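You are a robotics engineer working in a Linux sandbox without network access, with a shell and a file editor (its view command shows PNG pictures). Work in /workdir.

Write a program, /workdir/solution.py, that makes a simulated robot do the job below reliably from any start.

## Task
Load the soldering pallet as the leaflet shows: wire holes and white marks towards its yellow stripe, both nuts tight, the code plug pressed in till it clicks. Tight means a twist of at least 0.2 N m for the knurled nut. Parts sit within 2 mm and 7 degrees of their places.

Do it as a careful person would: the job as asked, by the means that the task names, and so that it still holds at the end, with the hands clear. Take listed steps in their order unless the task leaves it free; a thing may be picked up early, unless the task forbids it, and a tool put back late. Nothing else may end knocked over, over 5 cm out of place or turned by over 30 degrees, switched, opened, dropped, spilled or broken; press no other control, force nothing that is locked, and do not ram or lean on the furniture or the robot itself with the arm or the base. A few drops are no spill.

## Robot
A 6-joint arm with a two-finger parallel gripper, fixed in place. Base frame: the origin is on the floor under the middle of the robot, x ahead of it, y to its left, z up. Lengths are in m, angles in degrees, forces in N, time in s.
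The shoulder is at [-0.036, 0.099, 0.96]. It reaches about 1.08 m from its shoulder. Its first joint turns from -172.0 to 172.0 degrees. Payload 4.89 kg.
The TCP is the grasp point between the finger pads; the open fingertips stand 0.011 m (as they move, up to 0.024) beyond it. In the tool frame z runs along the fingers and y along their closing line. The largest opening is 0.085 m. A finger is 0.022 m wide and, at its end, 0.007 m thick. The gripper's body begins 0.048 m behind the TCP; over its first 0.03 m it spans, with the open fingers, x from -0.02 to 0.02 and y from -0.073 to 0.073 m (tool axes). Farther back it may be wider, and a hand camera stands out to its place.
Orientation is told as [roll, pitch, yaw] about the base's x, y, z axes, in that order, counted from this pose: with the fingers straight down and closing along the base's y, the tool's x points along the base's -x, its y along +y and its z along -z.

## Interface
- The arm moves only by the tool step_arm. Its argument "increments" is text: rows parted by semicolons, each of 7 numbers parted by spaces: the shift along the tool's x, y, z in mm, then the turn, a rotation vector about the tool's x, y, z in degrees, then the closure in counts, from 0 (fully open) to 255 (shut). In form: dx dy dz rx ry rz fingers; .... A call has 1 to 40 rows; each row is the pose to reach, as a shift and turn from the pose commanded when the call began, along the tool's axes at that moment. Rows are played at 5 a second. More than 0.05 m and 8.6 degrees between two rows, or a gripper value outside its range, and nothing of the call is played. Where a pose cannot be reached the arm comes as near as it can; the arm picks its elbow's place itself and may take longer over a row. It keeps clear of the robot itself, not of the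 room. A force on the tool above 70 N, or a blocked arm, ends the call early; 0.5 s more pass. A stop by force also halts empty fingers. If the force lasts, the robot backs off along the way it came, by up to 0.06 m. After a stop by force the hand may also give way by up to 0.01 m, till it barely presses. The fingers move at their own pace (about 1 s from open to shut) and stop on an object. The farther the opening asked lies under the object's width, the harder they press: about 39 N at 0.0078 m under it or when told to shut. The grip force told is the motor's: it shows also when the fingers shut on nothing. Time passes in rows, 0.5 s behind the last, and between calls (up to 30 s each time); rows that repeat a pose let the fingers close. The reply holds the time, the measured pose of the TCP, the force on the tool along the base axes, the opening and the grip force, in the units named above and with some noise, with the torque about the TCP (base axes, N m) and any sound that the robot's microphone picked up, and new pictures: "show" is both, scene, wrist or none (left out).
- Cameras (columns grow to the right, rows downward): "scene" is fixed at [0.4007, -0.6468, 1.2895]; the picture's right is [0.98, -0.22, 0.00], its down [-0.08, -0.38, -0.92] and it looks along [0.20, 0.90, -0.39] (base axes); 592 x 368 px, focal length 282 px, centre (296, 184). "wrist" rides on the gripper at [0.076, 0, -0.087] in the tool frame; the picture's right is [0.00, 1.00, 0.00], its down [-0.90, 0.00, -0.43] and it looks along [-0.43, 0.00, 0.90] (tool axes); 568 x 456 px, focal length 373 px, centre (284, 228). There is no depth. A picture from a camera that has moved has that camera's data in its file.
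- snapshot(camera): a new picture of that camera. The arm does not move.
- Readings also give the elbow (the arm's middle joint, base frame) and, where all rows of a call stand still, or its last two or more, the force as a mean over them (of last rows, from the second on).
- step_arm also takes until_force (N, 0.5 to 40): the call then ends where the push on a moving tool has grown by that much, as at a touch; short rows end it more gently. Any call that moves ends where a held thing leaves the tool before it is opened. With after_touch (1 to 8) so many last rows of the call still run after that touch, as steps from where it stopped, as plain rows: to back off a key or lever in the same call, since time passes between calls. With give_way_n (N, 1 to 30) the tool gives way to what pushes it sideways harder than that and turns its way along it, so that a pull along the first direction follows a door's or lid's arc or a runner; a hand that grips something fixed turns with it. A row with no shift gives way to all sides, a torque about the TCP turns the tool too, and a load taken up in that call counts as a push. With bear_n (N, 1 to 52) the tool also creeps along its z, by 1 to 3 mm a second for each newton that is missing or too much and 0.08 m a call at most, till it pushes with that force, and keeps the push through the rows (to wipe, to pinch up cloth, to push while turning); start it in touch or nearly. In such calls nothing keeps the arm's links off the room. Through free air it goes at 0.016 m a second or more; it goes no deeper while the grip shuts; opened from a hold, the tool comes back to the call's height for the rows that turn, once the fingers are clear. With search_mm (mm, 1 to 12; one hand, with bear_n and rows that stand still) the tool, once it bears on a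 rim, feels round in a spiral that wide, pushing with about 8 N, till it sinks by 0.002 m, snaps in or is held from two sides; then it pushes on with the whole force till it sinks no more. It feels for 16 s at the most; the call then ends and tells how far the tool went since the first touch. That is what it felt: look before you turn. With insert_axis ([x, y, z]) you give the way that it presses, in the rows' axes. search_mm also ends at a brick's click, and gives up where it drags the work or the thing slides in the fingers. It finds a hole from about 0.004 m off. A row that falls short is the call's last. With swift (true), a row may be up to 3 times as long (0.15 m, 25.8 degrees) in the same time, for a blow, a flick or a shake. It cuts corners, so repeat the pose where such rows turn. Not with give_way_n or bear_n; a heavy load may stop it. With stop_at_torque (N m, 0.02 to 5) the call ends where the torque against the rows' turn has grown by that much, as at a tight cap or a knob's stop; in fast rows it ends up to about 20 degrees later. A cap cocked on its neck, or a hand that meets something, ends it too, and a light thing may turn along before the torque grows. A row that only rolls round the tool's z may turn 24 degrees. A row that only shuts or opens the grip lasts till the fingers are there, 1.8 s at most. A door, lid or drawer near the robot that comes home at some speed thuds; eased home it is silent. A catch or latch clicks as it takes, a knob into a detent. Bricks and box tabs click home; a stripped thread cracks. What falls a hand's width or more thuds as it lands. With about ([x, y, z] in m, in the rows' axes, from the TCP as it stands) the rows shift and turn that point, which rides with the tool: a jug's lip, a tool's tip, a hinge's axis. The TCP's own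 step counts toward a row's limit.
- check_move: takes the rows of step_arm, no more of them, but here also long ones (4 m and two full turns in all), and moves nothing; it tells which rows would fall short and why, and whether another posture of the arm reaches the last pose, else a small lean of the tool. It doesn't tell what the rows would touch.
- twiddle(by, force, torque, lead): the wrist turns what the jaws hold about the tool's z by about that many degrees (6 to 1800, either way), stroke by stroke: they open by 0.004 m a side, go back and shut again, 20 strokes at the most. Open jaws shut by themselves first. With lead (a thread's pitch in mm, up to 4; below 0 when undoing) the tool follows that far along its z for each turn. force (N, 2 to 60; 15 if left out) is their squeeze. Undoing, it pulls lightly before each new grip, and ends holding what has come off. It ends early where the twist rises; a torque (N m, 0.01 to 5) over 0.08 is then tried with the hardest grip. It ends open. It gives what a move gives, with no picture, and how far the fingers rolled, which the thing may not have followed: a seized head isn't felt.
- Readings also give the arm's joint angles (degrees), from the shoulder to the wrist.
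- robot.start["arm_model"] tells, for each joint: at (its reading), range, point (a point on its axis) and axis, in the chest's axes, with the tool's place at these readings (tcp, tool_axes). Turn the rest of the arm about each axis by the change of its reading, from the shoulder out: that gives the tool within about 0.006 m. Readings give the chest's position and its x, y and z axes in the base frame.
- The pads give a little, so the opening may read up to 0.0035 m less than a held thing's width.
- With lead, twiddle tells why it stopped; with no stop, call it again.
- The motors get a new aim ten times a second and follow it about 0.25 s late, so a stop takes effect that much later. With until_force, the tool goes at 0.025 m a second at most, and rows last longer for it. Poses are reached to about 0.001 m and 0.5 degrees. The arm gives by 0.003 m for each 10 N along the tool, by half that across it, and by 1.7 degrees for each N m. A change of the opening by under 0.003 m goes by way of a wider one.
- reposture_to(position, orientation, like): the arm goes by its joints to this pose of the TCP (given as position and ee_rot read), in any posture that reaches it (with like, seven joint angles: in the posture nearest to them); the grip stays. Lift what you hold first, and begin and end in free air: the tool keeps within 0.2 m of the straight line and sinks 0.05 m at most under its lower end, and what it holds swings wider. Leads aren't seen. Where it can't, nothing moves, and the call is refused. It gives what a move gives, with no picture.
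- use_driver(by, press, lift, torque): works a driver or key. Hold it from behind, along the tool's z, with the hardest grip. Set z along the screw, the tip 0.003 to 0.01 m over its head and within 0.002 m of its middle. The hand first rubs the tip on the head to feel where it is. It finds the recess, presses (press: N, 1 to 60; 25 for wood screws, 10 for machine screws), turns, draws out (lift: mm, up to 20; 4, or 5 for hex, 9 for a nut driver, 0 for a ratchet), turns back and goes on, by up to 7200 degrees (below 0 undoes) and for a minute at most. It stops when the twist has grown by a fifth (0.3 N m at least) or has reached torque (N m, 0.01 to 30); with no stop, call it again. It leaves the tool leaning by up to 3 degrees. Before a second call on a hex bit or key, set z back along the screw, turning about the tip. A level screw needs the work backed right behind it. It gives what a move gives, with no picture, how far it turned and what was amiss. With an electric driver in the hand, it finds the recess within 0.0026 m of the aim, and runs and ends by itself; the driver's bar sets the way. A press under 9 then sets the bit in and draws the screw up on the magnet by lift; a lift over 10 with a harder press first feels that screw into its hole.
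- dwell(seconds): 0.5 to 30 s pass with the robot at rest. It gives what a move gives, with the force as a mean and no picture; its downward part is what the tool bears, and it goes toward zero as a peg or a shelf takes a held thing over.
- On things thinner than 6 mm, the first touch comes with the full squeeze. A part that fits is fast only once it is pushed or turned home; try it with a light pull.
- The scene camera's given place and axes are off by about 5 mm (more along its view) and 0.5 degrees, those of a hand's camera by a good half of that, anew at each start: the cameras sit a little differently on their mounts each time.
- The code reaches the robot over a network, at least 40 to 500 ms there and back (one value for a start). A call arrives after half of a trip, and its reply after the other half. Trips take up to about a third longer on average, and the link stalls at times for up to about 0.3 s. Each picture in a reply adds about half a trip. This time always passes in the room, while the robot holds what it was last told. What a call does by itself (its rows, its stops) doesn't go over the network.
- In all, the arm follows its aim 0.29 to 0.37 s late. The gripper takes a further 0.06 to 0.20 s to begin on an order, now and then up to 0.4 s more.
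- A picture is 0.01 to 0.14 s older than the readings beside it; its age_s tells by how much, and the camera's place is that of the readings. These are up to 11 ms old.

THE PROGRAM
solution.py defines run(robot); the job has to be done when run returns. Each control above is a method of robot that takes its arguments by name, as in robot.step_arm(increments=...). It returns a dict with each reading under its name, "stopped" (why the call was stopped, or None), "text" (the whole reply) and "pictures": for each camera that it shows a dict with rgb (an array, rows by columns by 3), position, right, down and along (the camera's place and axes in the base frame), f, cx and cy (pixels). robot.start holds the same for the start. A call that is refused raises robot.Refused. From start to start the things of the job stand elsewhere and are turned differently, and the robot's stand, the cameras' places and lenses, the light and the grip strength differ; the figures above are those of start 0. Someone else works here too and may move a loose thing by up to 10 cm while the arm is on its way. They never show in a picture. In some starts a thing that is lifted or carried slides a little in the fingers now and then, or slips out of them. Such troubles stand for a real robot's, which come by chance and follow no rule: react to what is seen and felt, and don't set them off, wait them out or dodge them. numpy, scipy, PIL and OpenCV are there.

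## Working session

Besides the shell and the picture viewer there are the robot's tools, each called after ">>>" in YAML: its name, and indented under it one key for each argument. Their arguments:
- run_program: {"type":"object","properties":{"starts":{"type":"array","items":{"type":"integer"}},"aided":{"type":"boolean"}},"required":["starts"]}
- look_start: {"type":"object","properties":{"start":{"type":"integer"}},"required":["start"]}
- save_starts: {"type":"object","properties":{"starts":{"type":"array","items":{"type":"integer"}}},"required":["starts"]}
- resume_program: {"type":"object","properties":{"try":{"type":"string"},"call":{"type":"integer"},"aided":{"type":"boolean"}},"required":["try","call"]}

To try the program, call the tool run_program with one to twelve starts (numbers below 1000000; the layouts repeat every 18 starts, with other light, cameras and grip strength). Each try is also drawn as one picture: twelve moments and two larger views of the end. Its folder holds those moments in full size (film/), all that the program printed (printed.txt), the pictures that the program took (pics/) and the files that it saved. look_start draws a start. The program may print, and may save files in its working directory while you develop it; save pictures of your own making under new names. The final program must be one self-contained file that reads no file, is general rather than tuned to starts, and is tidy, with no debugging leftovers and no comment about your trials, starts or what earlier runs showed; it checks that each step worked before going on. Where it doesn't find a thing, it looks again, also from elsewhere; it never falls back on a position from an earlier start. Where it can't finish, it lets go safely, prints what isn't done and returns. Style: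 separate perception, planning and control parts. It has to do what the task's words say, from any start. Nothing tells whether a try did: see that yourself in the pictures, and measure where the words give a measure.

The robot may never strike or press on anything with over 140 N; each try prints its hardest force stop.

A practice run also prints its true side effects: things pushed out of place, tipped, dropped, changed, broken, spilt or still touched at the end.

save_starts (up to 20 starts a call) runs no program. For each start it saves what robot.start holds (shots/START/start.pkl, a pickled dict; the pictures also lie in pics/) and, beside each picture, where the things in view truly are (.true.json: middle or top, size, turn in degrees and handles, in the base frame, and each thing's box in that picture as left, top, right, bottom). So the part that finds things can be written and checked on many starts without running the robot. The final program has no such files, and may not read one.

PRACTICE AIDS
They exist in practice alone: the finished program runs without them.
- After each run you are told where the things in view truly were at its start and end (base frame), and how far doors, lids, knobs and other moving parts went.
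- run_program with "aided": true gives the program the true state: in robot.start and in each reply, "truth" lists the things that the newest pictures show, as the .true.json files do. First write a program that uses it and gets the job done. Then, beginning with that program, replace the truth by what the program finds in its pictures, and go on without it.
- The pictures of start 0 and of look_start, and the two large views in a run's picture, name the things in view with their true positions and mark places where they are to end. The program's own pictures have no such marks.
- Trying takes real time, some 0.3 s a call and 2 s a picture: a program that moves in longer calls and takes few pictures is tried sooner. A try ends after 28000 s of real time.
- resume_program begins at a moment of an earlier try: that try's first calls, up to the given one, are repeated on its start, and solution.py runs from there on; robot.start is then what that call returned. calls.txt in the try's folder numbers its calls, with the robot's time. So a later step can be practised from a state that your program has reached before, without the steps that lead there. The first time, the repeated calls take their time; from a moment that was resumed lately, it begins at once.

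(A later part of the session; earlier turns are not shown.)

```bash
cd /workdir && cat dev/src/15_hand.py dev/src/20_view.py dev/src/25_fit.py
```

```text
# ---- The hand ------------------------------------------------------------------------

FULL_GAP = 0.0851
CAMERA_MOUNT = pose(turn(Y, -25.5) @ turn(Z, 90.0), [0.076, 0, -0.087])


def fingertip(gap):
    """How far the fingertips stand beyond the TCP; they swing back as they open."""
    link = 0.057
    return 0.0243 - 0.94 * (link - np.sqrt(link ** 2 - max(gap / 2 - 0.0046, 0) ** 2))


def finger_boxes(gap):
    """Pad, back and knuckle of both fingers, as (low, high) corners in the tool frame."""
    tip, boxes = fingertip(gap), []
    for half_width, inner, outer, near, far in ((11, 0, 7.3, 0, 38), (8, 7, 13, 5, 40),
                                                (19.5, 0, 24, 38, 62)):
        for side in (-1, 1):
            ys = sorted(side * (gap / 2 + y * MM) for y in (inner, outer))
            boxes.append((np.array([-half_width * MM, ys[0], tip - far * MM]),
                          np.array([half_width * MM, ys[1], tip - near * MM])))
    return boxes


def box_spheres(low, high, spacing):
    """A box as spheres (x, y, z, radius): large ones that fill it, and points on its edges."""
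    def grid(a, b):
        return np.array(list(product(*[np.linspace(p, q, int(np.ceil((q - p) / spacing - 1e-6)) + 1)
                                       for p, q in zip(a, b)])))
    low, high = np.asarray(low), np.asarray(high)
    radius = (high - low).min() / 2
    inner, outer = grid(low + radius, high - radius), grid(low, high)
    outer = outer[np.sum(np.isclose(outer, low) | np.isclose(outer, high), axis=1) >= 2]
    return np.vstack([np.c_[inner, np.full(len(inner), radius)], np.c_[outer, np.zeros(len(outer))]])


@lru_cache(maxsize=200)
def hand_spheres(gap):
    """The hand as spheres in the tool frame, finest at the fingertips."""
    boxes = finger_boxes(gap) + [([-0.02, -0.037, -0.078], [0.02, 0.037, -0.048])]
    spheres = [box_spheres(low, high, spacing) for (low, high), spacing in
               zip(boxes, (0.0055, 0.0055, 0.009, 0.009, 0.02, 0.02, 0.025))]
    shut = 1 - gap / FULL_GAP
    link = np.linspace([gap / 2 + 0.0257, fingertip(gap) - 0.0574],
                       [0.062 - 0.0065 * shut ** 2, -0.094 + 0.024 * shut], 5)
    spheres += [[x, side * y, z, 0.007] for (y, z), x, side in product(link, (-0.008, 0.008), (-1, 1))]
    spheres += [[0, 0, z, 0.046] for z in np.arange(-0.105, -0.25, -0.027)]
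    spheres += [[0.081, 0, -0.097, 0.024], [0.055, 0, -0.11, 0.016], [-0.04, 0, -0.105, 0.028]]
    return np.vstack(spheres)


# ======================================================================================
# Perception
# ======================================================================================

def ramp(values, zero, one):
    return np.clip((values - zero) / (one - zero), 0, 1)


def blur(image, sigma):
    return cv2.GaussianBlur(image, (0, 0), sigma)


def chroma(rgb):
    """Colour without brightness as complex numbers: the angle is hue, the size saturation."""
    red, green, blue = np.moveaxis(rgb, -1, 0)
    return (((red - green) / 2 ** 0.5 + 1j * (red + green - 2 * blue) / 6 ** 0.5)
            / (rgb.mean(axis=-1) + 8)).astype(np.complex64)


def lookup(image, pixels):
    """The picture's values at pixel places (n, m, 2); zero outside it."""
    return cv2.remap(image, np.ascontiguousarray(pixels, np.float32), None, cv2.INTER_LINEAR)


@dataclass
class Camera:
    """What has been learned about the hand camera: its mount and its colour cast."""
    mount: np.ndarray = field(default_factory=CAMERA_MOUNT.copy)
    gains: np.ndarray = field(default_factory=lambda: np.ones(3, np.float32))
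    table_light: float = 120.0

    def balance(self, rgb):
        """Sets the gains so that the table, the commonest warm grey, has no colour."""
        colours = blur(rgb.astype(np.float32), 2)[::3, ::3].reshape(-1, 3)
        colours = colours[(colours.min(axis=1) > 40) & (colours.max(axis=1) < 235)]
        tints = chroma(colours)
        counts, xs, ys = np.histogram2d(tints.real, tints.imag, 60, [[-0.3, 0.3], [-0.2, 0.4]])
        counts = ndimage.gaussian_filter(counts, 1.2)
        peaks = np.argwhere((counts == ndimage.maximum_filter(counts, 5))
                            & (counts > 0.3 * counts.max()))
        i, j = peaks[np.argmax(peaks[:, 1])]
        table = np.median(colours[np.abs(tints - complex(xs[i] + 0.005, ys[j] + 0.005)) < 0.03], axis=0)
        self.gains, self.table_light = (table.mean() / table).astype(np.float32), table.mean()


class View:
    """A picture of the hand camera, with the tool pose that it was taken from."""

    def __init__(self, picture, tool, gap, camera):
        self.camera, self.tool, self.gap, self.f = camera, tool, gap, picture["f"]
        self.centre = np.array([picture["cx"], picture["cy"]]) - 0.5
        self.rgb = picture["rgb"].astype(np.float32) * camera.gains
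        self._paints = {}

    @property
    def pose(self):
        return self.tool @ self.camera.mount

    @property
    def eye(self):
        return self.pose[:3, 3]

    def pixels(self, local):
        """Where points given in the camera's frame appear."""
        return local[..., :2] * (self.f / np.maximum(local[..., 2:], 0.01)) + self.centre

    def project(self, points):
        return self.pixels(apply(inverse(self.pose), points))

    def rays(self, pixels):
        flat = (np.asarray(pixels, float) - self.centre) / self.f
        return unit(np.concatenate([flat, np.ones_like(flat[..., :1])], axis=-1)) @ self.pose[:3, :3].T

    @cached_property
    def clear(self):
        """1 where the fingers are not in the way."""
        mask = np.ones(self.rgb.shape[:2], np.uint8)
        knuckles = [(np.array([-0.02, side * 0.04 - 0.035, -0.07]),
                     np.array([0.02, side * 0.04 + 0.035, -0.045])) for side in (-1, 1)]
        for low, high in finger_boxes(self.gap) + knuckles:
            corners = np.array(list(product(*zip(low, high))))
            pixels = self.pixels(apply(inverse(self.camera.mount), corners))
            cv2.fillConvexPoly(mask, cv2.convexHull(np.round(pixels).astype(np.int32)), 0)
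        return cv2.erode(mask, np.ones((7, 7), np.uint8), borderValue=0).astype(np.float32)

    @cached_property
    def tint(self):
        return chroma(blur(self.rgb, 0.7))

    @cached_property
    def light(self):
        """Brightness, as a share of that of the table nearby."""
        light = blur(self.rgb.mean(axis=-1), 0.6)
        table = (np.abs(chroma(blur(self.rgb, 2))) < 0.035) * self.clear * (light > 25)
        sums = cv2.resize(np.dstack([table * light, table]), None, fx=1 / 8, fy=1 / 8,
                          interpolation=cv2.INTER_AREA)
        sums = blur(sums, 4) + 0.1 * sums.mean(axis=(0, 1)) + [1e-3 * self.camera.table_light, 1e-3]
        return light / cv2.resize((sums[..., 0] / sums[..., 1]).astype(np.float32), light.shape[::-1])

    @cached_property
    def neutral(self):
        """White, grey and black look a little blue beside the warm table."""
        return (ramp(-chroma(blur(self.rgb, 1.2)).imag, 0.025, 0.065)
                * ramp(np.abs(self.tint), 0.34, 0.22))

    def _hue(self, hue, width, weak, strong):
        off = np.abs(np.angle(self.tint * np.complex64(np.exp(-1j * np.radians(hue))), deg=True))
        return ramp(off, width + 6, width - 6) * ramp(np.abs(self.tint), weak, strong)

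    def _filtered(self, image, operation, size):
        """A morphological filter whose window has that size on the table."""
        reach = (self.eye[2] - TABLE - 0.015) / max(-self.pose[2, 2], 0.6)
        side = int(np.clip(size * self.f / reach, 3, 120)) | 1
        return cv2.morphologyEx(image, operation, np.ones((side, side), np.uint8))

    def _paint(self, name):
        strength, light = np.abs(self.tint), self.light
        if name == "green":
            return self._hue(185, 48, 0.08, 0.24)
        if name == "gold":
            needed = 0.3 + 0.12 * ramp(light, 1.0, 0.5) - 0.15 * ramp(light, 1.2, 1.8)
            gold = self._hue(82, 26, needed - 0.12, needed + 0.12)
            glare = ramp((self.rgb / self.camera.gains)[..., 0], 225, 245)
            sheen = self.neutral * ramp(light, 1.15, 1.35) * self._filtered(gold, cv2.MORPH_DILATE, 16 * MM)
            return np.maximum(gold, 0.7 * np.maximum(glare, sheen))
        if name == "red":
            needed = 0.48 - 0.25 * ramp(light, 0.7, 1.2)
            return self._hue(18, 26, 0.65 * needed, 1.35 * needed)
        if name == "brown":
            return self._hue(36, 26, 0.08, 0.18) * ramp(strength, 0.7, 0.55)
        if name == "blue":
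            return self._hue(-107, 25, 0.18, 0.42)
        if name == "near blue":
            return self.neutral * self._filtered(self.paint("blue"), cv2.MORPH_DILATE, 12 * MM)
        if name == "hole":
            return ramp(light / (self._filtered(light, cv2.MORPH_CLOSE, 10 * MM) + 0.02), 0.85, 0.55)
        if name == "bore":
            green = np.maximum(-self.tint.real, 0)
            around = self._filtered(green, cv2.MORPH_CLOSE, 7 * MM)
            return ramp(green / (around + 0.01), 0.85, 0.55) * ramp(around, 0.12, 0.24)
        if name == "black":
            return ramp(light, 0.9, 0.6) * np.maximum(
                self.neutral, ramp(light, 0.35, 0.2) * ramp(strength, 0.34, 0.22))
        if name == "grey":
            return self.neutral * ramp(light, 0.2, 0.45)
        if name == "white":
            return self.neutral * ramp(light, 0.5, 0.9)
        if name == "metal":
            ridge = ramp(light / (self._filtered(light, cv2.MORPH_OPEN, 32 * MM) + 0.02), 1.05, 1.25)
            narrow = 1 - self._filtered(self.neutral, cv2.MORPH_OPEN, 32 * MM)
            return self.neutral * np.maximum(ridge, narrow) * ramp(light, 0.4, 0.7)
        if name == "shank":
            return 0.5 - 0.5 * self.paint("red")
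        if name == "rest":
            return np.maximum(self.paint("black"), 0.5 * self.paint("green"))
        if name == "table":
            return (1 - self.neutral) * (1 - 0.5 * ramp(strength, 0.1, 0.2))
        if name == "sheet":
            return 0.6 - 0.6 * (1 - self.neutral) * ramp(strength, 0.2, 0.1)
        return np.full_like(light, 0.5)

    def paint(self, name):
        """How surely each pixel shows that paint, from 0 to 1."""
        if name not in self._paints:
            self._paints[name] = self._paint(name).astype(np.float32)
        return self._paints[name]

    def evidence(self, name):
        """From -1 to 1: what each pixel says for that paint."""
        if ("evidence", name) not in self._paints:
            self._paints["evidence", name] = (2 * self.paint(name) - 1) * self.clear
        return self._paints["evidence", name]


# ---- Fitting a shape to pictures -----------------------------------------------------

def agreement(shape, poses, views, most=400):
    """For each pose, roughly: the area that looks as the shape would, less the area that doesn't."""
    spots = shape.spots
    kept = np.random.default_rng(0).permutation(len(spots.points))[:most]
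    points, normals = spots.points[kept].astype(np.float32), spots.normals[kept].astype(np.float32)
    areas, paints = spots.areas[kept].astype(np.float32), spots.paints[kept]
    score, shown = np.zeros(len(poses)), np.zeros(len(poses))
    for view in views:
        relative = (inverse(view.pose) @ poses).astype(np.float32)
        local = apply(relative, points)
        eyes = inverse(relative)[:, :3, 3].astype(np.float32)
        facing = eyes @ normals.T - np.sum(points * normals, axis=1)
        weights = np.maximum(facing, 0) * areas / np.maximum(local[..., 2], 0.05)
        pixels = view.pixels(local)
        for paint in np.unique(paints):
            mine = paints == paint
            score += np.sum(weights[:, mine] * lookup(view.evidence(paint), pixels[:, mine]), axis=1)
        shown += weights.sum(axis=1)
    sunk = TABLE - 1.2 * MM - apply(poses, shape.corners)[..., 2].min(axis=1)
    return score - shown * 0.04 * np.maximum(sunk / MM, 0)


def unhidden(shape, T, points, view, screens):
    """Which of a shape's points the view shows, past the fingers, itself and other things."""
    world = apply(T, points)
    seen = lookup(view.clear, view.project(world)[None])[0] > 0.99
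    seen[seen] = ~shape.hides(points[seen], apply(inverse(T), view.eye))
    for thing in screens:
        seen[seen] = ~thing.hides(world[seen], view.eye)
    return seen


def coverage(shape, T, views, screens=()):
    """Agreeing less disagreeing area, the area shown, and the area that faces the views."""
    spots, totals = shape.spots, np.zeros(3)
    for view in views:
        facing = np.sum(unit(apply(inverse(T), view.eye) - spots.points) * spots.normals, axis=1)
        weights = np.maximum(facing, 0) * spots.areas
        seen = (facing > 0) & unhidden(shape, T, spots.points, view, screens)
        for paint in np.unique(spots.paints[seen]):
            mine = seen & (spots.paints == paint)
            pixels = view.project(apply(T, spots.points[mine]))
            totals[0] += weights[mine] @ lookup(view.evidence(paint), pixels[None])[0]
        totals[1:] += weights[seen].sum(), weights.sum()
    return totals


def climb(shape, poses, views, shift, spin, rounds=14, tries=24, most=400, freedom=(1, 1, 1, 1, 1, 1)):
    """Improves each pose by random steps that shrink. Gives the poses and their scores."""
    random = np.random.default_rng(0)
    centring = pose(position=shape.middle)
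    poses = poses @ centring
    lengths = np.maximum(np.linalg.norm((shape.high - shape.low) * (1 - np.eye(3)), axis=1), 0.02)
    spins = np.radians(spin) * lengths.min() / lengths
    for size in np.geomspace(1, 0.08, rounds):
        steps = random.normal(size=(len(poses), tries, 6)) * size
        steps *= random.random(steps.shape) < 0.6
        steps[:, 0] = 0
        steps[..., :3] *= shift
        steps[..., 3:] = (steps[..., 3:] * spins) @ np.swapaxes(poses[:, :3, :3], 1, 2)
        trials = nudged(np.repeat(poses, tries, axis=0), (steps * freedom).reshape(-1, 6))
        scores = agreement(shape, trials @ inverse(centring), views, most).reshape(len(poses), tries)
        poses = trials.reshape(len(poses), tries, 4, 4)[np.arange(len(poses)), scores.argmax(axis=1)]
    return poses @ inverse(centring), scores.max(axis=1)


@dataclass
class Matches:
    """Points on a shape's edges, each with the line in a picture that it should lie on."""
    view: View
    points: np.ndarray
    normals: np.ndarray
    offsets: np.ndarray
    weights: np.ndarray
    paints: np.ndarray


def match_edges(shape, T, view, reach, screens=()):
    """Looks for the shape's visible edges within `reach` pixels of where they should be."""
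    edges, eye = shape.edges, apply(inverse(T), view.eye)
    facing = np.einsum("nkj,nj->nk", edges.normals, unit(eye - edges.points))
    outline = facing.min(axis=1) < 0.08
    bend = angle(edges.normals[:, 0], edges.normals[:, 1])
    crease = ~outline & (bend > 45)
    kept = (facing.max(axis=1) > 0.08) & (outline | crease | (bend < 1))
    kept &= ~np.isin(edges.paints, ("pin", "table"))
    kept &= ~outline | (bend > 45) | (facing.min(axis=1) > -0.4)
    kept &= unhidden(shape, T, edges.points, view, screens)
    if not kept.any():
        return None
    points, tangents = edges.points[kept], edges.tangents[kept]
    pixels = view.project(apply(T, points))
    along = unit(view.project(apply(T, points + 1e-4 * tangents)) - pixels)
    turned = np.where(facing[kept, 0] >= facing[kept, 1], 1, -1) * np.where(bend[kept] < 1, 0, 1)
    normals = along[:, ::-1] * [-1, 1] * np.where(turned < 0, -1, 1)[:, None]

    steps = np.arange(-reach - 2, reach + 2.1, 0.5)
    lines = pixels[:, None] + steps[:, None] * normals[:, None]
    profile = np.mean([lookup(view.rgb, lines + shift * along[:, None]) for shift in (-1, 0, 1)], axis=0)
    change = np.linalg.norm(profile[:, 6:-2] - profile[:, 2:-6], axis=-1)
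    inside = np.zeros(lines.shape[:2])
    for paint in np.unique(edges.paints[kept]):
        mine = edges.paints[kept] == paint
        inside[mine] = lookup(view.paint(paint), lines[mine])
    leaving = np.where(crease[kept, None], 0.3 * inside[:, :-8] * inside[:, 8:],
                       np.clip(inside[:, :-8] - inside[:, 8:], 0, 1))
    steps = steps[4:-4]
    peaks = (change == ndimage.maximum_filter1d(change, 3, axis=1)) & (np.abs(steps) < reach)
    strength = peaks * change / (change + 25) * (0.15 + leaving)
    best = np.argmax(strength * np.exp(-0.5 * (steps / reach) ** 2), axis=1).clip(1, len(steps) - 2)
    rows = np.arange(len(best))
    before, at, after = (change[rows, best + i] for i in (-1, 0, 1))
    shift = steps[best] + 0.25 * np.clip((after - before) / (2 * at - before - after + 1e-6), -1, 1)
    return Matches(view, points, normals, np.sum(pixels * normals, axis=1) + shift,
                   strength[rows, best], edges.paints[kept])


def edge_errors(T, matches):
    """Pixel errors, and their change with the pose and with the camera's mount."""
    view, world = matches.view, apply(T, matches.points)
    local = apply(inverse(view.pose), world)
    errors = matches.offsets - np.sum(view.pixels(local) * matches.normals, axis=1)
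    slope = np.c_[matches.normals, -np.sum(matches.normals * local[:, :2], axis=1) / local[:, 2]]
    slope *= view.f / local[:, 2:]
    outer = slope @ view.pose[:3, :3].T
    return errors, np.c_[outer, np.cross(world - T[:3, 3], outer), -slope, -np.cross(local, slope)]


@dataclass
class Fit:
    """A pose, with the share of edges and of area that bear it out."""
    pose: np.ndarray
    edges: float
    area: float
    shown: float
    in_view: float
    merit: float = 0.0


FREE = (0.02, 0.02, 0.02, 30, 30, 30)
STANDING = (0.02, 0.02, 1e-6, 1e-3, 1e-3, 30)


def refine(shape, T, views, spread=FREE, screens=(), reaches=(5, 3, 2), axes=np.eye(3), calibrate=False):
    """Lays the shape's edges onto those in the views.

    `spread` is how far the pose may be off: along the three axes, and in degrees about
    them. With `calibrate`, the camera's mount is corrected as well."""
    spread = block_diag(axes * spread[:3], axes * np.radians(spread[3:]),
                        np.diag([0.004] * 3 + [0.01] * 3) * calibrate)
    moved, support = np.zeros(12), 0.0
    for reach in reaches:
        found = [m for m in (match_edges(shape, T, view, reach, screens) for view in views) if m]
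        if not found:
            break
        trust = np.concatenate([m.weights for m in found])
        for scale in (0.6 * reach, 0.4 * reach, 0.3 * reach, 0.25 * reach):
            errors, slopes = map(np.concatenate, zip(*[edge_errors(T, m) for m in found]))
            weights = trust / (1 + (errors / scale) ** 2) ** 2
            slopes = slopes @ spread
            step = np.linalg.solve(slopes.T @ (weights[:, None] * slopes) + np.eye(12),
                                   slopes.T @ (weights * errors) - moved)
            moved += step
            step = spread @ step
            T = nudged(T, step[:6])
            if calibrate:
                views[0].camera.mount = views[0].camera.mount @ nudged(pose(), step[6:])
        _, kind, counts = np.unique(np.concatenate([m.paints for m in found]),
                                    return_inverse=True, return_counts=True)
        support = np.average((np.abs(errors) < 1) & (trust > 0.06), weights=counts[kind] ** -0.5)
    score, shown, facing = coverage(shape, T, views, screens)
    return Fit(T, support, score / max(shown, 1e-9), shown, shown / max(facing, 1e-9))


def resting_turns(shape, up, step=15.0):
    """The rotations with which the shape lies with that direction up, at each heading."""
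    headings = np.arange(0, 1 if shape.round and abs(up[2]) == 1 else 360, step)
    return turn(Z, headings) @ turn_onto(up, Z)


def look_alikes(shape, T):
    """The poses in which the bulk of the shape would fill nearly the same space."""
    corners = shape.bulk.corners
    turns, size = [np.eye(3), turn(X, 180.0)], np.ptp(corners, axis=0)
    if not shape.round:
        turns = [R for R in Rotation.create_group("O").as_matrix()
                 if np.abs(np.abs(R) @ size - size).max() < 9 * MM]
    centre = pose(position=corners.mean(axis=0))
    return T @ centre @ pose(np.array(turns)) @ inverse(centre)


def best_apart(shape, poses, scores, count):
    """The best poses that are turned clearly differently from each other."""
    kept = []
    for T in poses[np.argsort(-scores)]:
        if len(kept) < count and all(shape.turn_between(T, other) > 25 for other in kept):
            kept.append(T)
    return np.array(kept)


def rank(shape, poses, views, screens=()):
    """Fits from these first guesses, the likeliest first."""
    fits = [refine(shape, T, views, screens=screens) for T in poses]
    usual = max(np.median([fit.shown for fit in fits]), 1e-9)
    for fit in fits:
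        sunk = max(TABLE - apply(fit.pose, shape.corners)[:, 2].min(),
                   *[thing.depth(apply(fit.pose, shape.spots.points)).max() for thing in screens], 0)
        lying = angle(shape.rests @ fit.pose[:3, :3].T, Z).min() < 5
        fit.merit = (fit.edges + fit.area * min(fit.shown / usual, 1.1) + 0.04 * lying
                     - 0.04 * np.clip(sunk / MM - 1.5, 0, 10))
    return sorted(fits, key=lambda fit: -fit.merit)


def search(shape, point, views, screens=(), heading=None):
    """The fits of a shape that lies anyhow close to a point, the likeliest first.

    A board or the bar needs the heading of its x axis."""
    centring = pose(position=-shape.middle)
    guesses, tumbled = [], Rotation.random(150, 0).as_matrix()
    resting = [resting_turns(shape, up) for up in shape.rests]
    if heading is not None:
        ways = turn_onto(X, heading) @ turn(Z, np.array([0.0] if len(shape.twins) > 1 else [0.0, 180.0]))
        tumbled = np.concatenate([way @ turn(X, np.arange(15.0, 360, 30)) for way in ways])
        resting = [ways @ turn(X, np.degrees(np.arctan2(up[1], up[2]))) for up in shape.rests]
        guesses = list(pose(np.concatenate(resting), point) @ centring)
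    for turns in resting + [tumbled]:
        seeds, scores = climb(shape, pose(turns, point) @ centring, views, 5 * MM, 0, rounds=5, tries=8)
        free = turns is tumbled
        seeds = best_apart(shape, seeds, scores, 8 if free else 2)
        guesses += list(climb(shape, seeds, views, 3 * MM, 15, freedom=(1, 1, 1, free, free, 1))[0])
    fits = rank(shape, guesses, views, screens)
    seeds, scores = climb(shape, look_alikes(shape, fits[0].pose), views, 1.5 * MM, 0, rounds=5)
    fits += rank(shape, seeds[np.argsort(-scores)[:4]], views, screens)
    fits = rank(shape, best_apart(shape, np.array([fit.pose for fit in fits]),
                                  np.array([fit.merit for fit in fits]), 4), views, screens)
    if shape.radius > 0.1:
        slides = pose(position=np.arange(-28, 29, 4)[:, None] * MM * X)
        fits[0] = rank(shape, fits[0].pose @ slides, views, screens)[0]
    return fits
```

```bash
cd /workdir && cat dev/src/30_survey.py dev/src/35_scene.py
```

```text
# ---- Finding things on the table -----------------------------------------------------

class Chart:
    """The table from above, pieced together from views."""
    CELL = 2 * MM

    def __init__(self, views, low, high):
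        self.views, self.low = views, np.asarray(low, float)
        self.cells = np.stack(np.meshgrid(*[np.arange(a, b, self.CELL) for a, b in zip(low, high)]), -1)
        self._pixels = {}

    def layer(self, paints, height):
        """How surely each cell shows one of the paints at that height over the table."""
        if height not in self._pixels:
            points = np.dstack([self.cells, np.full(self.cells.shape[:2], TABLE + height)])
            self._pixels[height] = [view.project(points).astype(np.float32) for view in self.views]
        total, weight = 0.0, 0.05
        for view, pixels in zip(self.views, self._pixels[height]):
            total = total + lookup(np.max([view.paint(p) for p in paints], axis=0) * view.clear, pixels)
            weight = weight + lookup(view.clear, pixels)
        return total / weight

    def footprint(self, outlines, margin):
        """1 in the cells that lie within the margin of any set of points, seen from above."""
        mask = np.zeros(self.cells.shape[:2], np.uint8)
        for points in outlines:
            cells = np.round((points[:, :2] - self.low) / self.CELL).astype(np.int32)
            cv2.fillConvexPoly(mask, cv2.convexHull(cells), 1)
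        return cv2.dilate(mask, np.ones((2 * round(margin / self.CELL) + 1,) * 2, np.uint8))

    def patches(self, layer, size, rim, step, count, apart=0.75):
        """Level poses of the rectangles that stand out most from a rim around them."""
        inner, outer = (tuple(int(round(side / self.CELL)) | 1 for side in sides)
                        for sides in (size, np.add(size, 2 * rim)))
        side = int(np.hypot(*layer.shape))
        found = []
        for heading in np.arange(0, 180, step):
            warp = cv2.getRotationMatrix2D(np.array(layer.shape[::-1]) / 2, heading, 1)
            warp[:, 2] += (side - np.array(layer.shape[::-1])) / 2
            turned = cv2.warpAffine(layer, warp, (side, side))
            core, whole = (cv2.boxFilter(turned, -1, box, normalize=False) for box in (inner, outer))
            score = core / np.prod(inner) - 0.8 * (whole - core) / (np.prod(outer) - np.prod(inner))
            peaks = np.argwhere((score == cv2.dilate(score, np.ones((7, 7)))) & (score > 0.15))
            cells = np.c_[peaks[:, ::-1], np.ones(len(peaks))] @ cv2.invertAffineTransform(warp).T
            found += [(score[tuple(peak)], heading, self.low + self.CELL * cell)
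                      for peak, cell in zip(peaks, cells)]
        kept = []
        for _, heading, place in sorted(found, key=lambda item: -item[0]):
            T = pose(turn(Z, heading), [*place, TABLE])
            if all(np.any(np.abs((inverse(other) @ T)[:2, 3]) > apart * np.asarray(size)) for other in kept):
                kept.append(T)
            if len(kept) == count:
                break
        return kept


def best_views(views, point, count):
    """The nearest views that have the point well inside the picture."""
    def showing(view):
        around = view.project(point[None])[0] + 14 * np.array([[[0, 0], [1, 1], [1, -1], [-1, 1], [-1, -1]]])
        return lookup(view.clear, around).min() > 0.5
    return sorted(filter(showing, views), key=lambda view: np.linalg.norm(view.eye - point))[:count]


def settle(shape, seeds, views, shift=8 * MM, spin=10, screens=()):
    """The best fit of a shape that stands on the table, from rough poses."""
    seeds, scores = climb(shape, np.array(seeds), views, shift, spin, most=1500, freedom=(1, 1, 0, 0, 0, 1))
    return refine(shape, seeds[np.argmax(scores)], views, STANDING, screens)


def find_standing(shape, chart, screens=()):
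    """The fit of a large thing that stands on the table, or None."""
    bulk = shape.bulk
    layer = chart.layer(np.unique(shape.spots.paints[shape.spots.areas > 1e-5]), bulk.high)
    size = np.ptp(bulk.outline, axis=0)
    places = chart.patches(layer, size, 10 * MM, 6, 8, apart=0.15)
    places = [T for T in places if all(thing.depth(T[None, :3, 3] + 2 * MM * Z) < 0 for thing in screens)]
    if not places:
        return None
    seeds = [T @ pose(turn(Z, half)) for T in places[:4] for half in (0.0, 180.0)]
    fits = [settle(shape, seeds[i:i + 2], chart.views, screens=screens) for i in range(0, len(seeds), 2)]
    best = max(fits, key=lambda fit: fit.edges + fit.area)
    return best if best.edges + best.area > 0.5 else None


def find_leaflet(views, near):
    """The leaflet that leans away from the robot behind a point of the table."""
    seeds = np.array([pose(turn(Z, -90.0), [near[0] + ahead, near[1] + aside, TABLE]) for ahead, aside
                      in product(np.arange(0.08, 0.3, 0.02), np.arange(-0.12, 0.13, 0.04))])
    return settle(LEAFLET, seeds[np.argsort(-agreement(LEAFLET, seeds, views))[:4]], views, 15 * MM, 4)


# For each part: its paints, the heights to look at, the patch that it makes, the rim, the angle step.
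SIGNS = {BAR: (("metal",), (0.012, 0.025), (0.272, 0.016), 0.01, 2),
         BOARD: (("green", "gold"), (0.014,), (0.046, 0.064), 0.008, 10),
         NUT: (("gold",), (0.01, 0.024), (0.02, 0.02), 0.012, 180),
         TERMINAL: (("green",), (0.012,), (0.014, 0.014), 0.014, 180),
         RELAY: (("blue", "near blue"), (0.012,), (0.016, 0.016), 0.014, 180),
         PLUG: (("red",), (0.022,), (0.012, 0.012), 0.014, 180)}


def find_parts(shape, chart, count, known, anywhere=False):
    """Up to `count` parts of one kind that are not among the things already known.

    Unless `anywhere` is set, it doesn't look on things of the part's own colour."""
    paints, heights, size, rim, step = SIGNS[shape]
    explained = [apply(thing.pose, prism.corners) for thing in known for prism in thing.shape.prisms
                 if prism.paint == "sheet" or prism.paint in paints and prism.sphere[1] > 7 * MM
                 and (thing.shape is shape or not anywhere and thing.shape is not BOARD
                      or not anywhere and not prism.flat)]
    open_ = 1 - chart.footprint(explained, 4 * MM)
    places = []
    for height in heights:
        layer = chart.layer(paints, height) * open_
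        if shape is BOARD:
            under_bar = chart.footprint([thing.corners for thing in known if thing.shape is BAR], 6 * MM)
            layer = np.where(under_bar, cv2.morphologyEx(layer, cv2.MORPH_CLOSE, np.ones((15, 15))), layer)
        if size[0] < 0.03 and not anywhere:
            layer -= np.minimum(layer, cv2.dilate(cv2.erode(layer, np.ones((19, 19))), np.ones((31, 31))))
        places += [shifted(T, height * Z) for T in chart.patches(layer, size, rim, step, count + 2)]
    found = []
    for T in places:
        point, views = T[:3, 3], best_views(chart.views, T[:3, 3], 9 if shape is BAR else 4)
        if not views or any(np.linalg.norm(point - thing.centre) < size[1] for thing in found):
            continue
        fit = search(shape, point, views, near(known, point, shape.radius + 0.03),
                     heading=T[:3, 0] if step < 180 else None)[0]
        thing = Thing(shape, fit.pose, fit.merit)
        if lookup(open_.astype(np.float32), (thing.centre[None, None, :2] - chart.low) / chart.CELL) > 0.5:
            found.append(thing)
    kept = [thing for thing in known if thing.shape is shape]
    before = len(kept)
    for thing in sorted(found, key=lambda thing: -thing.merit):
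        if thing.merit > 0.8 and all(np.linalg.norm(thing.centre - other.centre) > 0.7 * size[1] for other in kept):
            kept.append(thing)
    return kept[before:before + count]


def near(things, point, reach):
    return [thing for thing in things if np.linalg.norm(thing.centre - point) < thing.shape.radius + reach]


class Surface:
    """A level surface that parts may be set down on, from a mask of its free cells."""

    def __init__(self, chart, free, height):
        self.chart = chart
        self.room = cv2.distanceTransform(np.pad(free, 1), cv2.DIST_L2, 5)[1:-1, 1:-1] * chart.CELL
        spots = chart.cells[::5, ::5][self.room[::5, ::5] > 0.025]
        self.spots = np.c_[spots, np.full(len(spots), height)]

    def space(self, points):
        """How far points are from the nearest thing, seen from above."""
        cells = np.round((points[..., :2] - self.chart.low) / self.chart.CELL).astype(int)
        cells = np.clip(cells, 0, np.array(self.room.shape[::-1]) - 1)
        return self.room[cells[..., 1], cells[..., 0]]


def free_surfaces(chart, things):
    """The bare table between the things, and the free tops of the two blocks."""
    standing = np.vstack([thing.corners[thing.corners[:, 2] < TABLE + 4 * MM] for thing in things])
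    levels = [(TABLE, (blur(chart.layer(("table",), 0.0), 2) > 0.5) & chart.footprint([standing], 0))]
    levels += [(thing.corners[:, 2].max(), chart.footprint([thing.corners], 12 * MM))
               for thing in things if thing.shape in FURNISHINGS[:2]]
    return [Surface(chart, free & (1 - chart.footprint(
        [thing.corners for thing in things if thing.corners[:, 2].max() > height + 0.5 * MM], 0)), height)
        for height, free in levels]


# ---- Checking on things --------------------------------------------------------------

# How far a fit may move a part: along three axes in metres, and about them in degrees.
SUNK = (0.0001, 0.0003, 0.004, 0.05, 0.05, 0.3)
SUNK_OR_SWUNG = (0.0003, 0.0003, 0.004, 0.5, 10, 1)
SLID = (0.004, 0.0003, 0.004, 1, 10, 1)
LYING = (0.02, 0.02, 0.02, 1e-3, 1e-3, 30)


def recheck(thing, views, screens, within=6 * MM):
    """The fit of a thing that should still be where it was; None if the views deny it."""
    spread = FREE if thing.shape in SIGNS and len(views) > 1 else STANDING
    fit = refine(thing.shape, thing.pose, views, spread, screens)
    if fit.in_view < 0.2:
        return Fit(thing.pose, 0, 0, fit.shown, fit.in_view)
    moved = np.linalg.norm(apply(fit.pose, thing.shape.middle) - thing.centre)
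    return fit if fit.edges + fit.area > 0.6 and moved < within else None


def laid_flat(shape, fit, views, screens):
    """The fit, turned onto the nearest face if it looks just as well so."""
    ups = shape.rests @ fit.pose[:3, :3].T
    if shape.round:
        ups[1] = unit(Z - fit.pose[2, 2] * fit.pose[:3, 2] + 1e-9 * X)
    up = ups[np.argmin(angle(ups, Z))]
    if angle(up, Z) > 8:
        return fit
    centring = pose(position=shape.middle)
    flat = pose(turn_onto(up, Z) @ fit.pose[:3, :3], apply(fit.pose, shape.middle)) @ inverse(centring)
    flat = refine(shape, flat, views, LYING, screens)
    return flat if flat.edges + flat.area > fit.edges + fit.area - 0.05 else fit


def identify(thing, views, screens):
    """The fit of a part in close views, or None; and by how much it beats other ways to lie."""
    shape = thing.shape
    fits = search(shape, thing.centre, views, screens, thing.pose[:3, 0] if shape in (BOARD, BAR) else None)
    lead = fits[0].merit - max([fit.merit for fit in fits[1:]
                                if shape.turn_between(fit.pose, fits[0].pose) > 25], default=0)
    if fits[0].edges < 0.55 or fits[0].merit < 1.05:
        return None, lead
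    return laid_flat(shape, fits[0], views, screens), lead


def find_in_hand(held, view):
    """The fit, in the tool frame, of a part that may have slid between the pads.

    One view hardly shows how far off the part is. So the part is taken to have slid straight
    down, unless another slide looks clearly better."""
    shape, tool = held.shape, view.tool

    def best(seeds, count, spread, axes):
        seeds = [held.pose, *seeds[np.argsort(-agreement(shape, tool @ seeds, [view]))[:4 * count:4]]]
        fits = [refine(shape, tool @ T, [view], spread, axes=axes) for T in seeds]
        for fit in fits:
            fit.pose = inverse(tool) @ fit.pose
            moved = np.linalg.norm(apply(fit.pose, shape.corners) - held.corners, axis=1).mean()
            fit.merit = fit.edges + fit.area - 0.12 * ramp(moved, 0, 3 * MM)
        return max(fits, key=lambda fit: fit.merit)

    down = unit(-tool[2, :3] * [1, 0, 1])
    sunk = best(shifted(held.pose, np.arange(-3, 16, 0.5)[:, None] * MM * down), 2,
                SUNK if shape.radius < 0.03 else SUNK_OR_SWUNG, tool[:3, :3] @ turn_onto(Z, down))
    if sunk.edges > 0.75:
        return sunk
    pivot = pose(position=fingertip(view.gap) * Z)
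    slides = np.array(list(product(np.arange(-8, 8.1, 1) * MM, [0], np.arange(-3, 12.1, 1.5) * MM,
                                   np.arange(-42, 43, 6.0))))
    seeds = pivot @ pose(turn(Y, slides[:, 3]), slides[:, :3]) @ inverse(pivot) @ held.pose
    slid = best(seeds, 6, SLID, tool[:3, :3])
    return slid if slid.merit > sunk.merit + 0.35 else sunk


def seen_in_place(place, pallet, views, screens):
    """The fit of a part that the views show in its place, the right way round; else None."""
    shape, goal = place.shape, place.on(pallet)
    if len(views) == 1:
        fit = refine(shape, goal, views, STANDING, screens)
        return fit if fit.edges > 0.55 and fit.in_view > 0.2 and distance(fit.pose, goal) < 1.3 * MM else None
    guesses = [goal]
    if shape.round:
        guesses += [shifted(goal, share * place.entry * Z) for share in (0.3, 0.6)]
    elif len(shape.twins) == 1:
        guesses.append(goal @ pose(turn(Z, 180.0)))
    fits = [refine(shape, T, views, screens=screens) for T in guesses]
    fit = max(fits, key=lambda fit: fit.edges + fit.area)
    return fit if fit.edges > 0.4 and place.takes(fit.pose, pallet) else None


class Scene:
    """What is known about the things on the table."""

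    def __init__(self):
        self.pallet = self.chart = None
        self.leaflets, self.loose, self.decoys, self.loaded = [], [], [], {}

    @property
    def things(self):
        return [self.pallet] * bool(self.pallet) + self.leaflets + self.loose + list(self.loaded.values())

    def without(self, thing):
        return [other for other in self.things if other is not thing]

    def screens(self, thing):
        return near(self.without(thing), thing.centre, thing.shape.radius + 0.04)

    def parts(self, shape):
        return [thing for thing in self.loose if thing.shape is shape]

    def missing(self, shape):
        return (sum(place.shape is shape and place not in self.loaded for place in PLACES)
                - len(self.parts(shape)))

    def lying_on(self, thing):
        """The loose parts that lie on a thing, or in its place."""
        return [other for other in near(self.loose, thing.centre, thing.shape.radius)
                if other.shape in SIGNS and other.centre[2] > thing.centre[2] - 2 * MM and other.lies_on(thing)]

    def load(self, place, part):
        """Notes a part as being in its place. A nut or the plug keeps the height that it has."""
        goal = place.on(self.pallet)
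        part.pose = shifted(goal, place.shape.round * (part.pose[2, 3] - goal[2, 3]) * Z)
        self.loose.remove(part)
        self.loaded[place] = part

    def unload(self, place):
        self.loose.append(self.loaded.pop(place))

    def move_pallet(self, T):
        for thing in self.loaded.values():
            thing.pose = T @ inverse(self.pallet.pose) @ thing.pose
        self.pallet.pose = T

    def take_stock(self, views, anywhere=False):
        """Drops the things that the views no longer show, and adds those that they do."""
        middle = self.pallet.pose[:2, 3]
        chart = Chart(views, middle + [-0.34, -0.58], middle + [0.22, 0.42])
        self.chart = self.chart or chart
        for thing in list(self.loose):
            showing = best_views(views, thing.centre, 4 if thing.shape.radius < 0.05 else 9)
            if len(showing) > 1 and not recheck(thing, showing, self.screens(thing)):
                self.loose.remove(thing)
        for shape in FURNISHINGS:
            fit = None if self.parts(shape) else find_standing(shape, chart, self.things)
            self.loose += [Thing(shape, fit.pose)] if fit else []
        for shape in SIGNS:
            if self.missing(shape) > 0:
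                self.loose += find_parts(shape, chart, self.missing(shape), self.things + self.decoys, anywhere)
```

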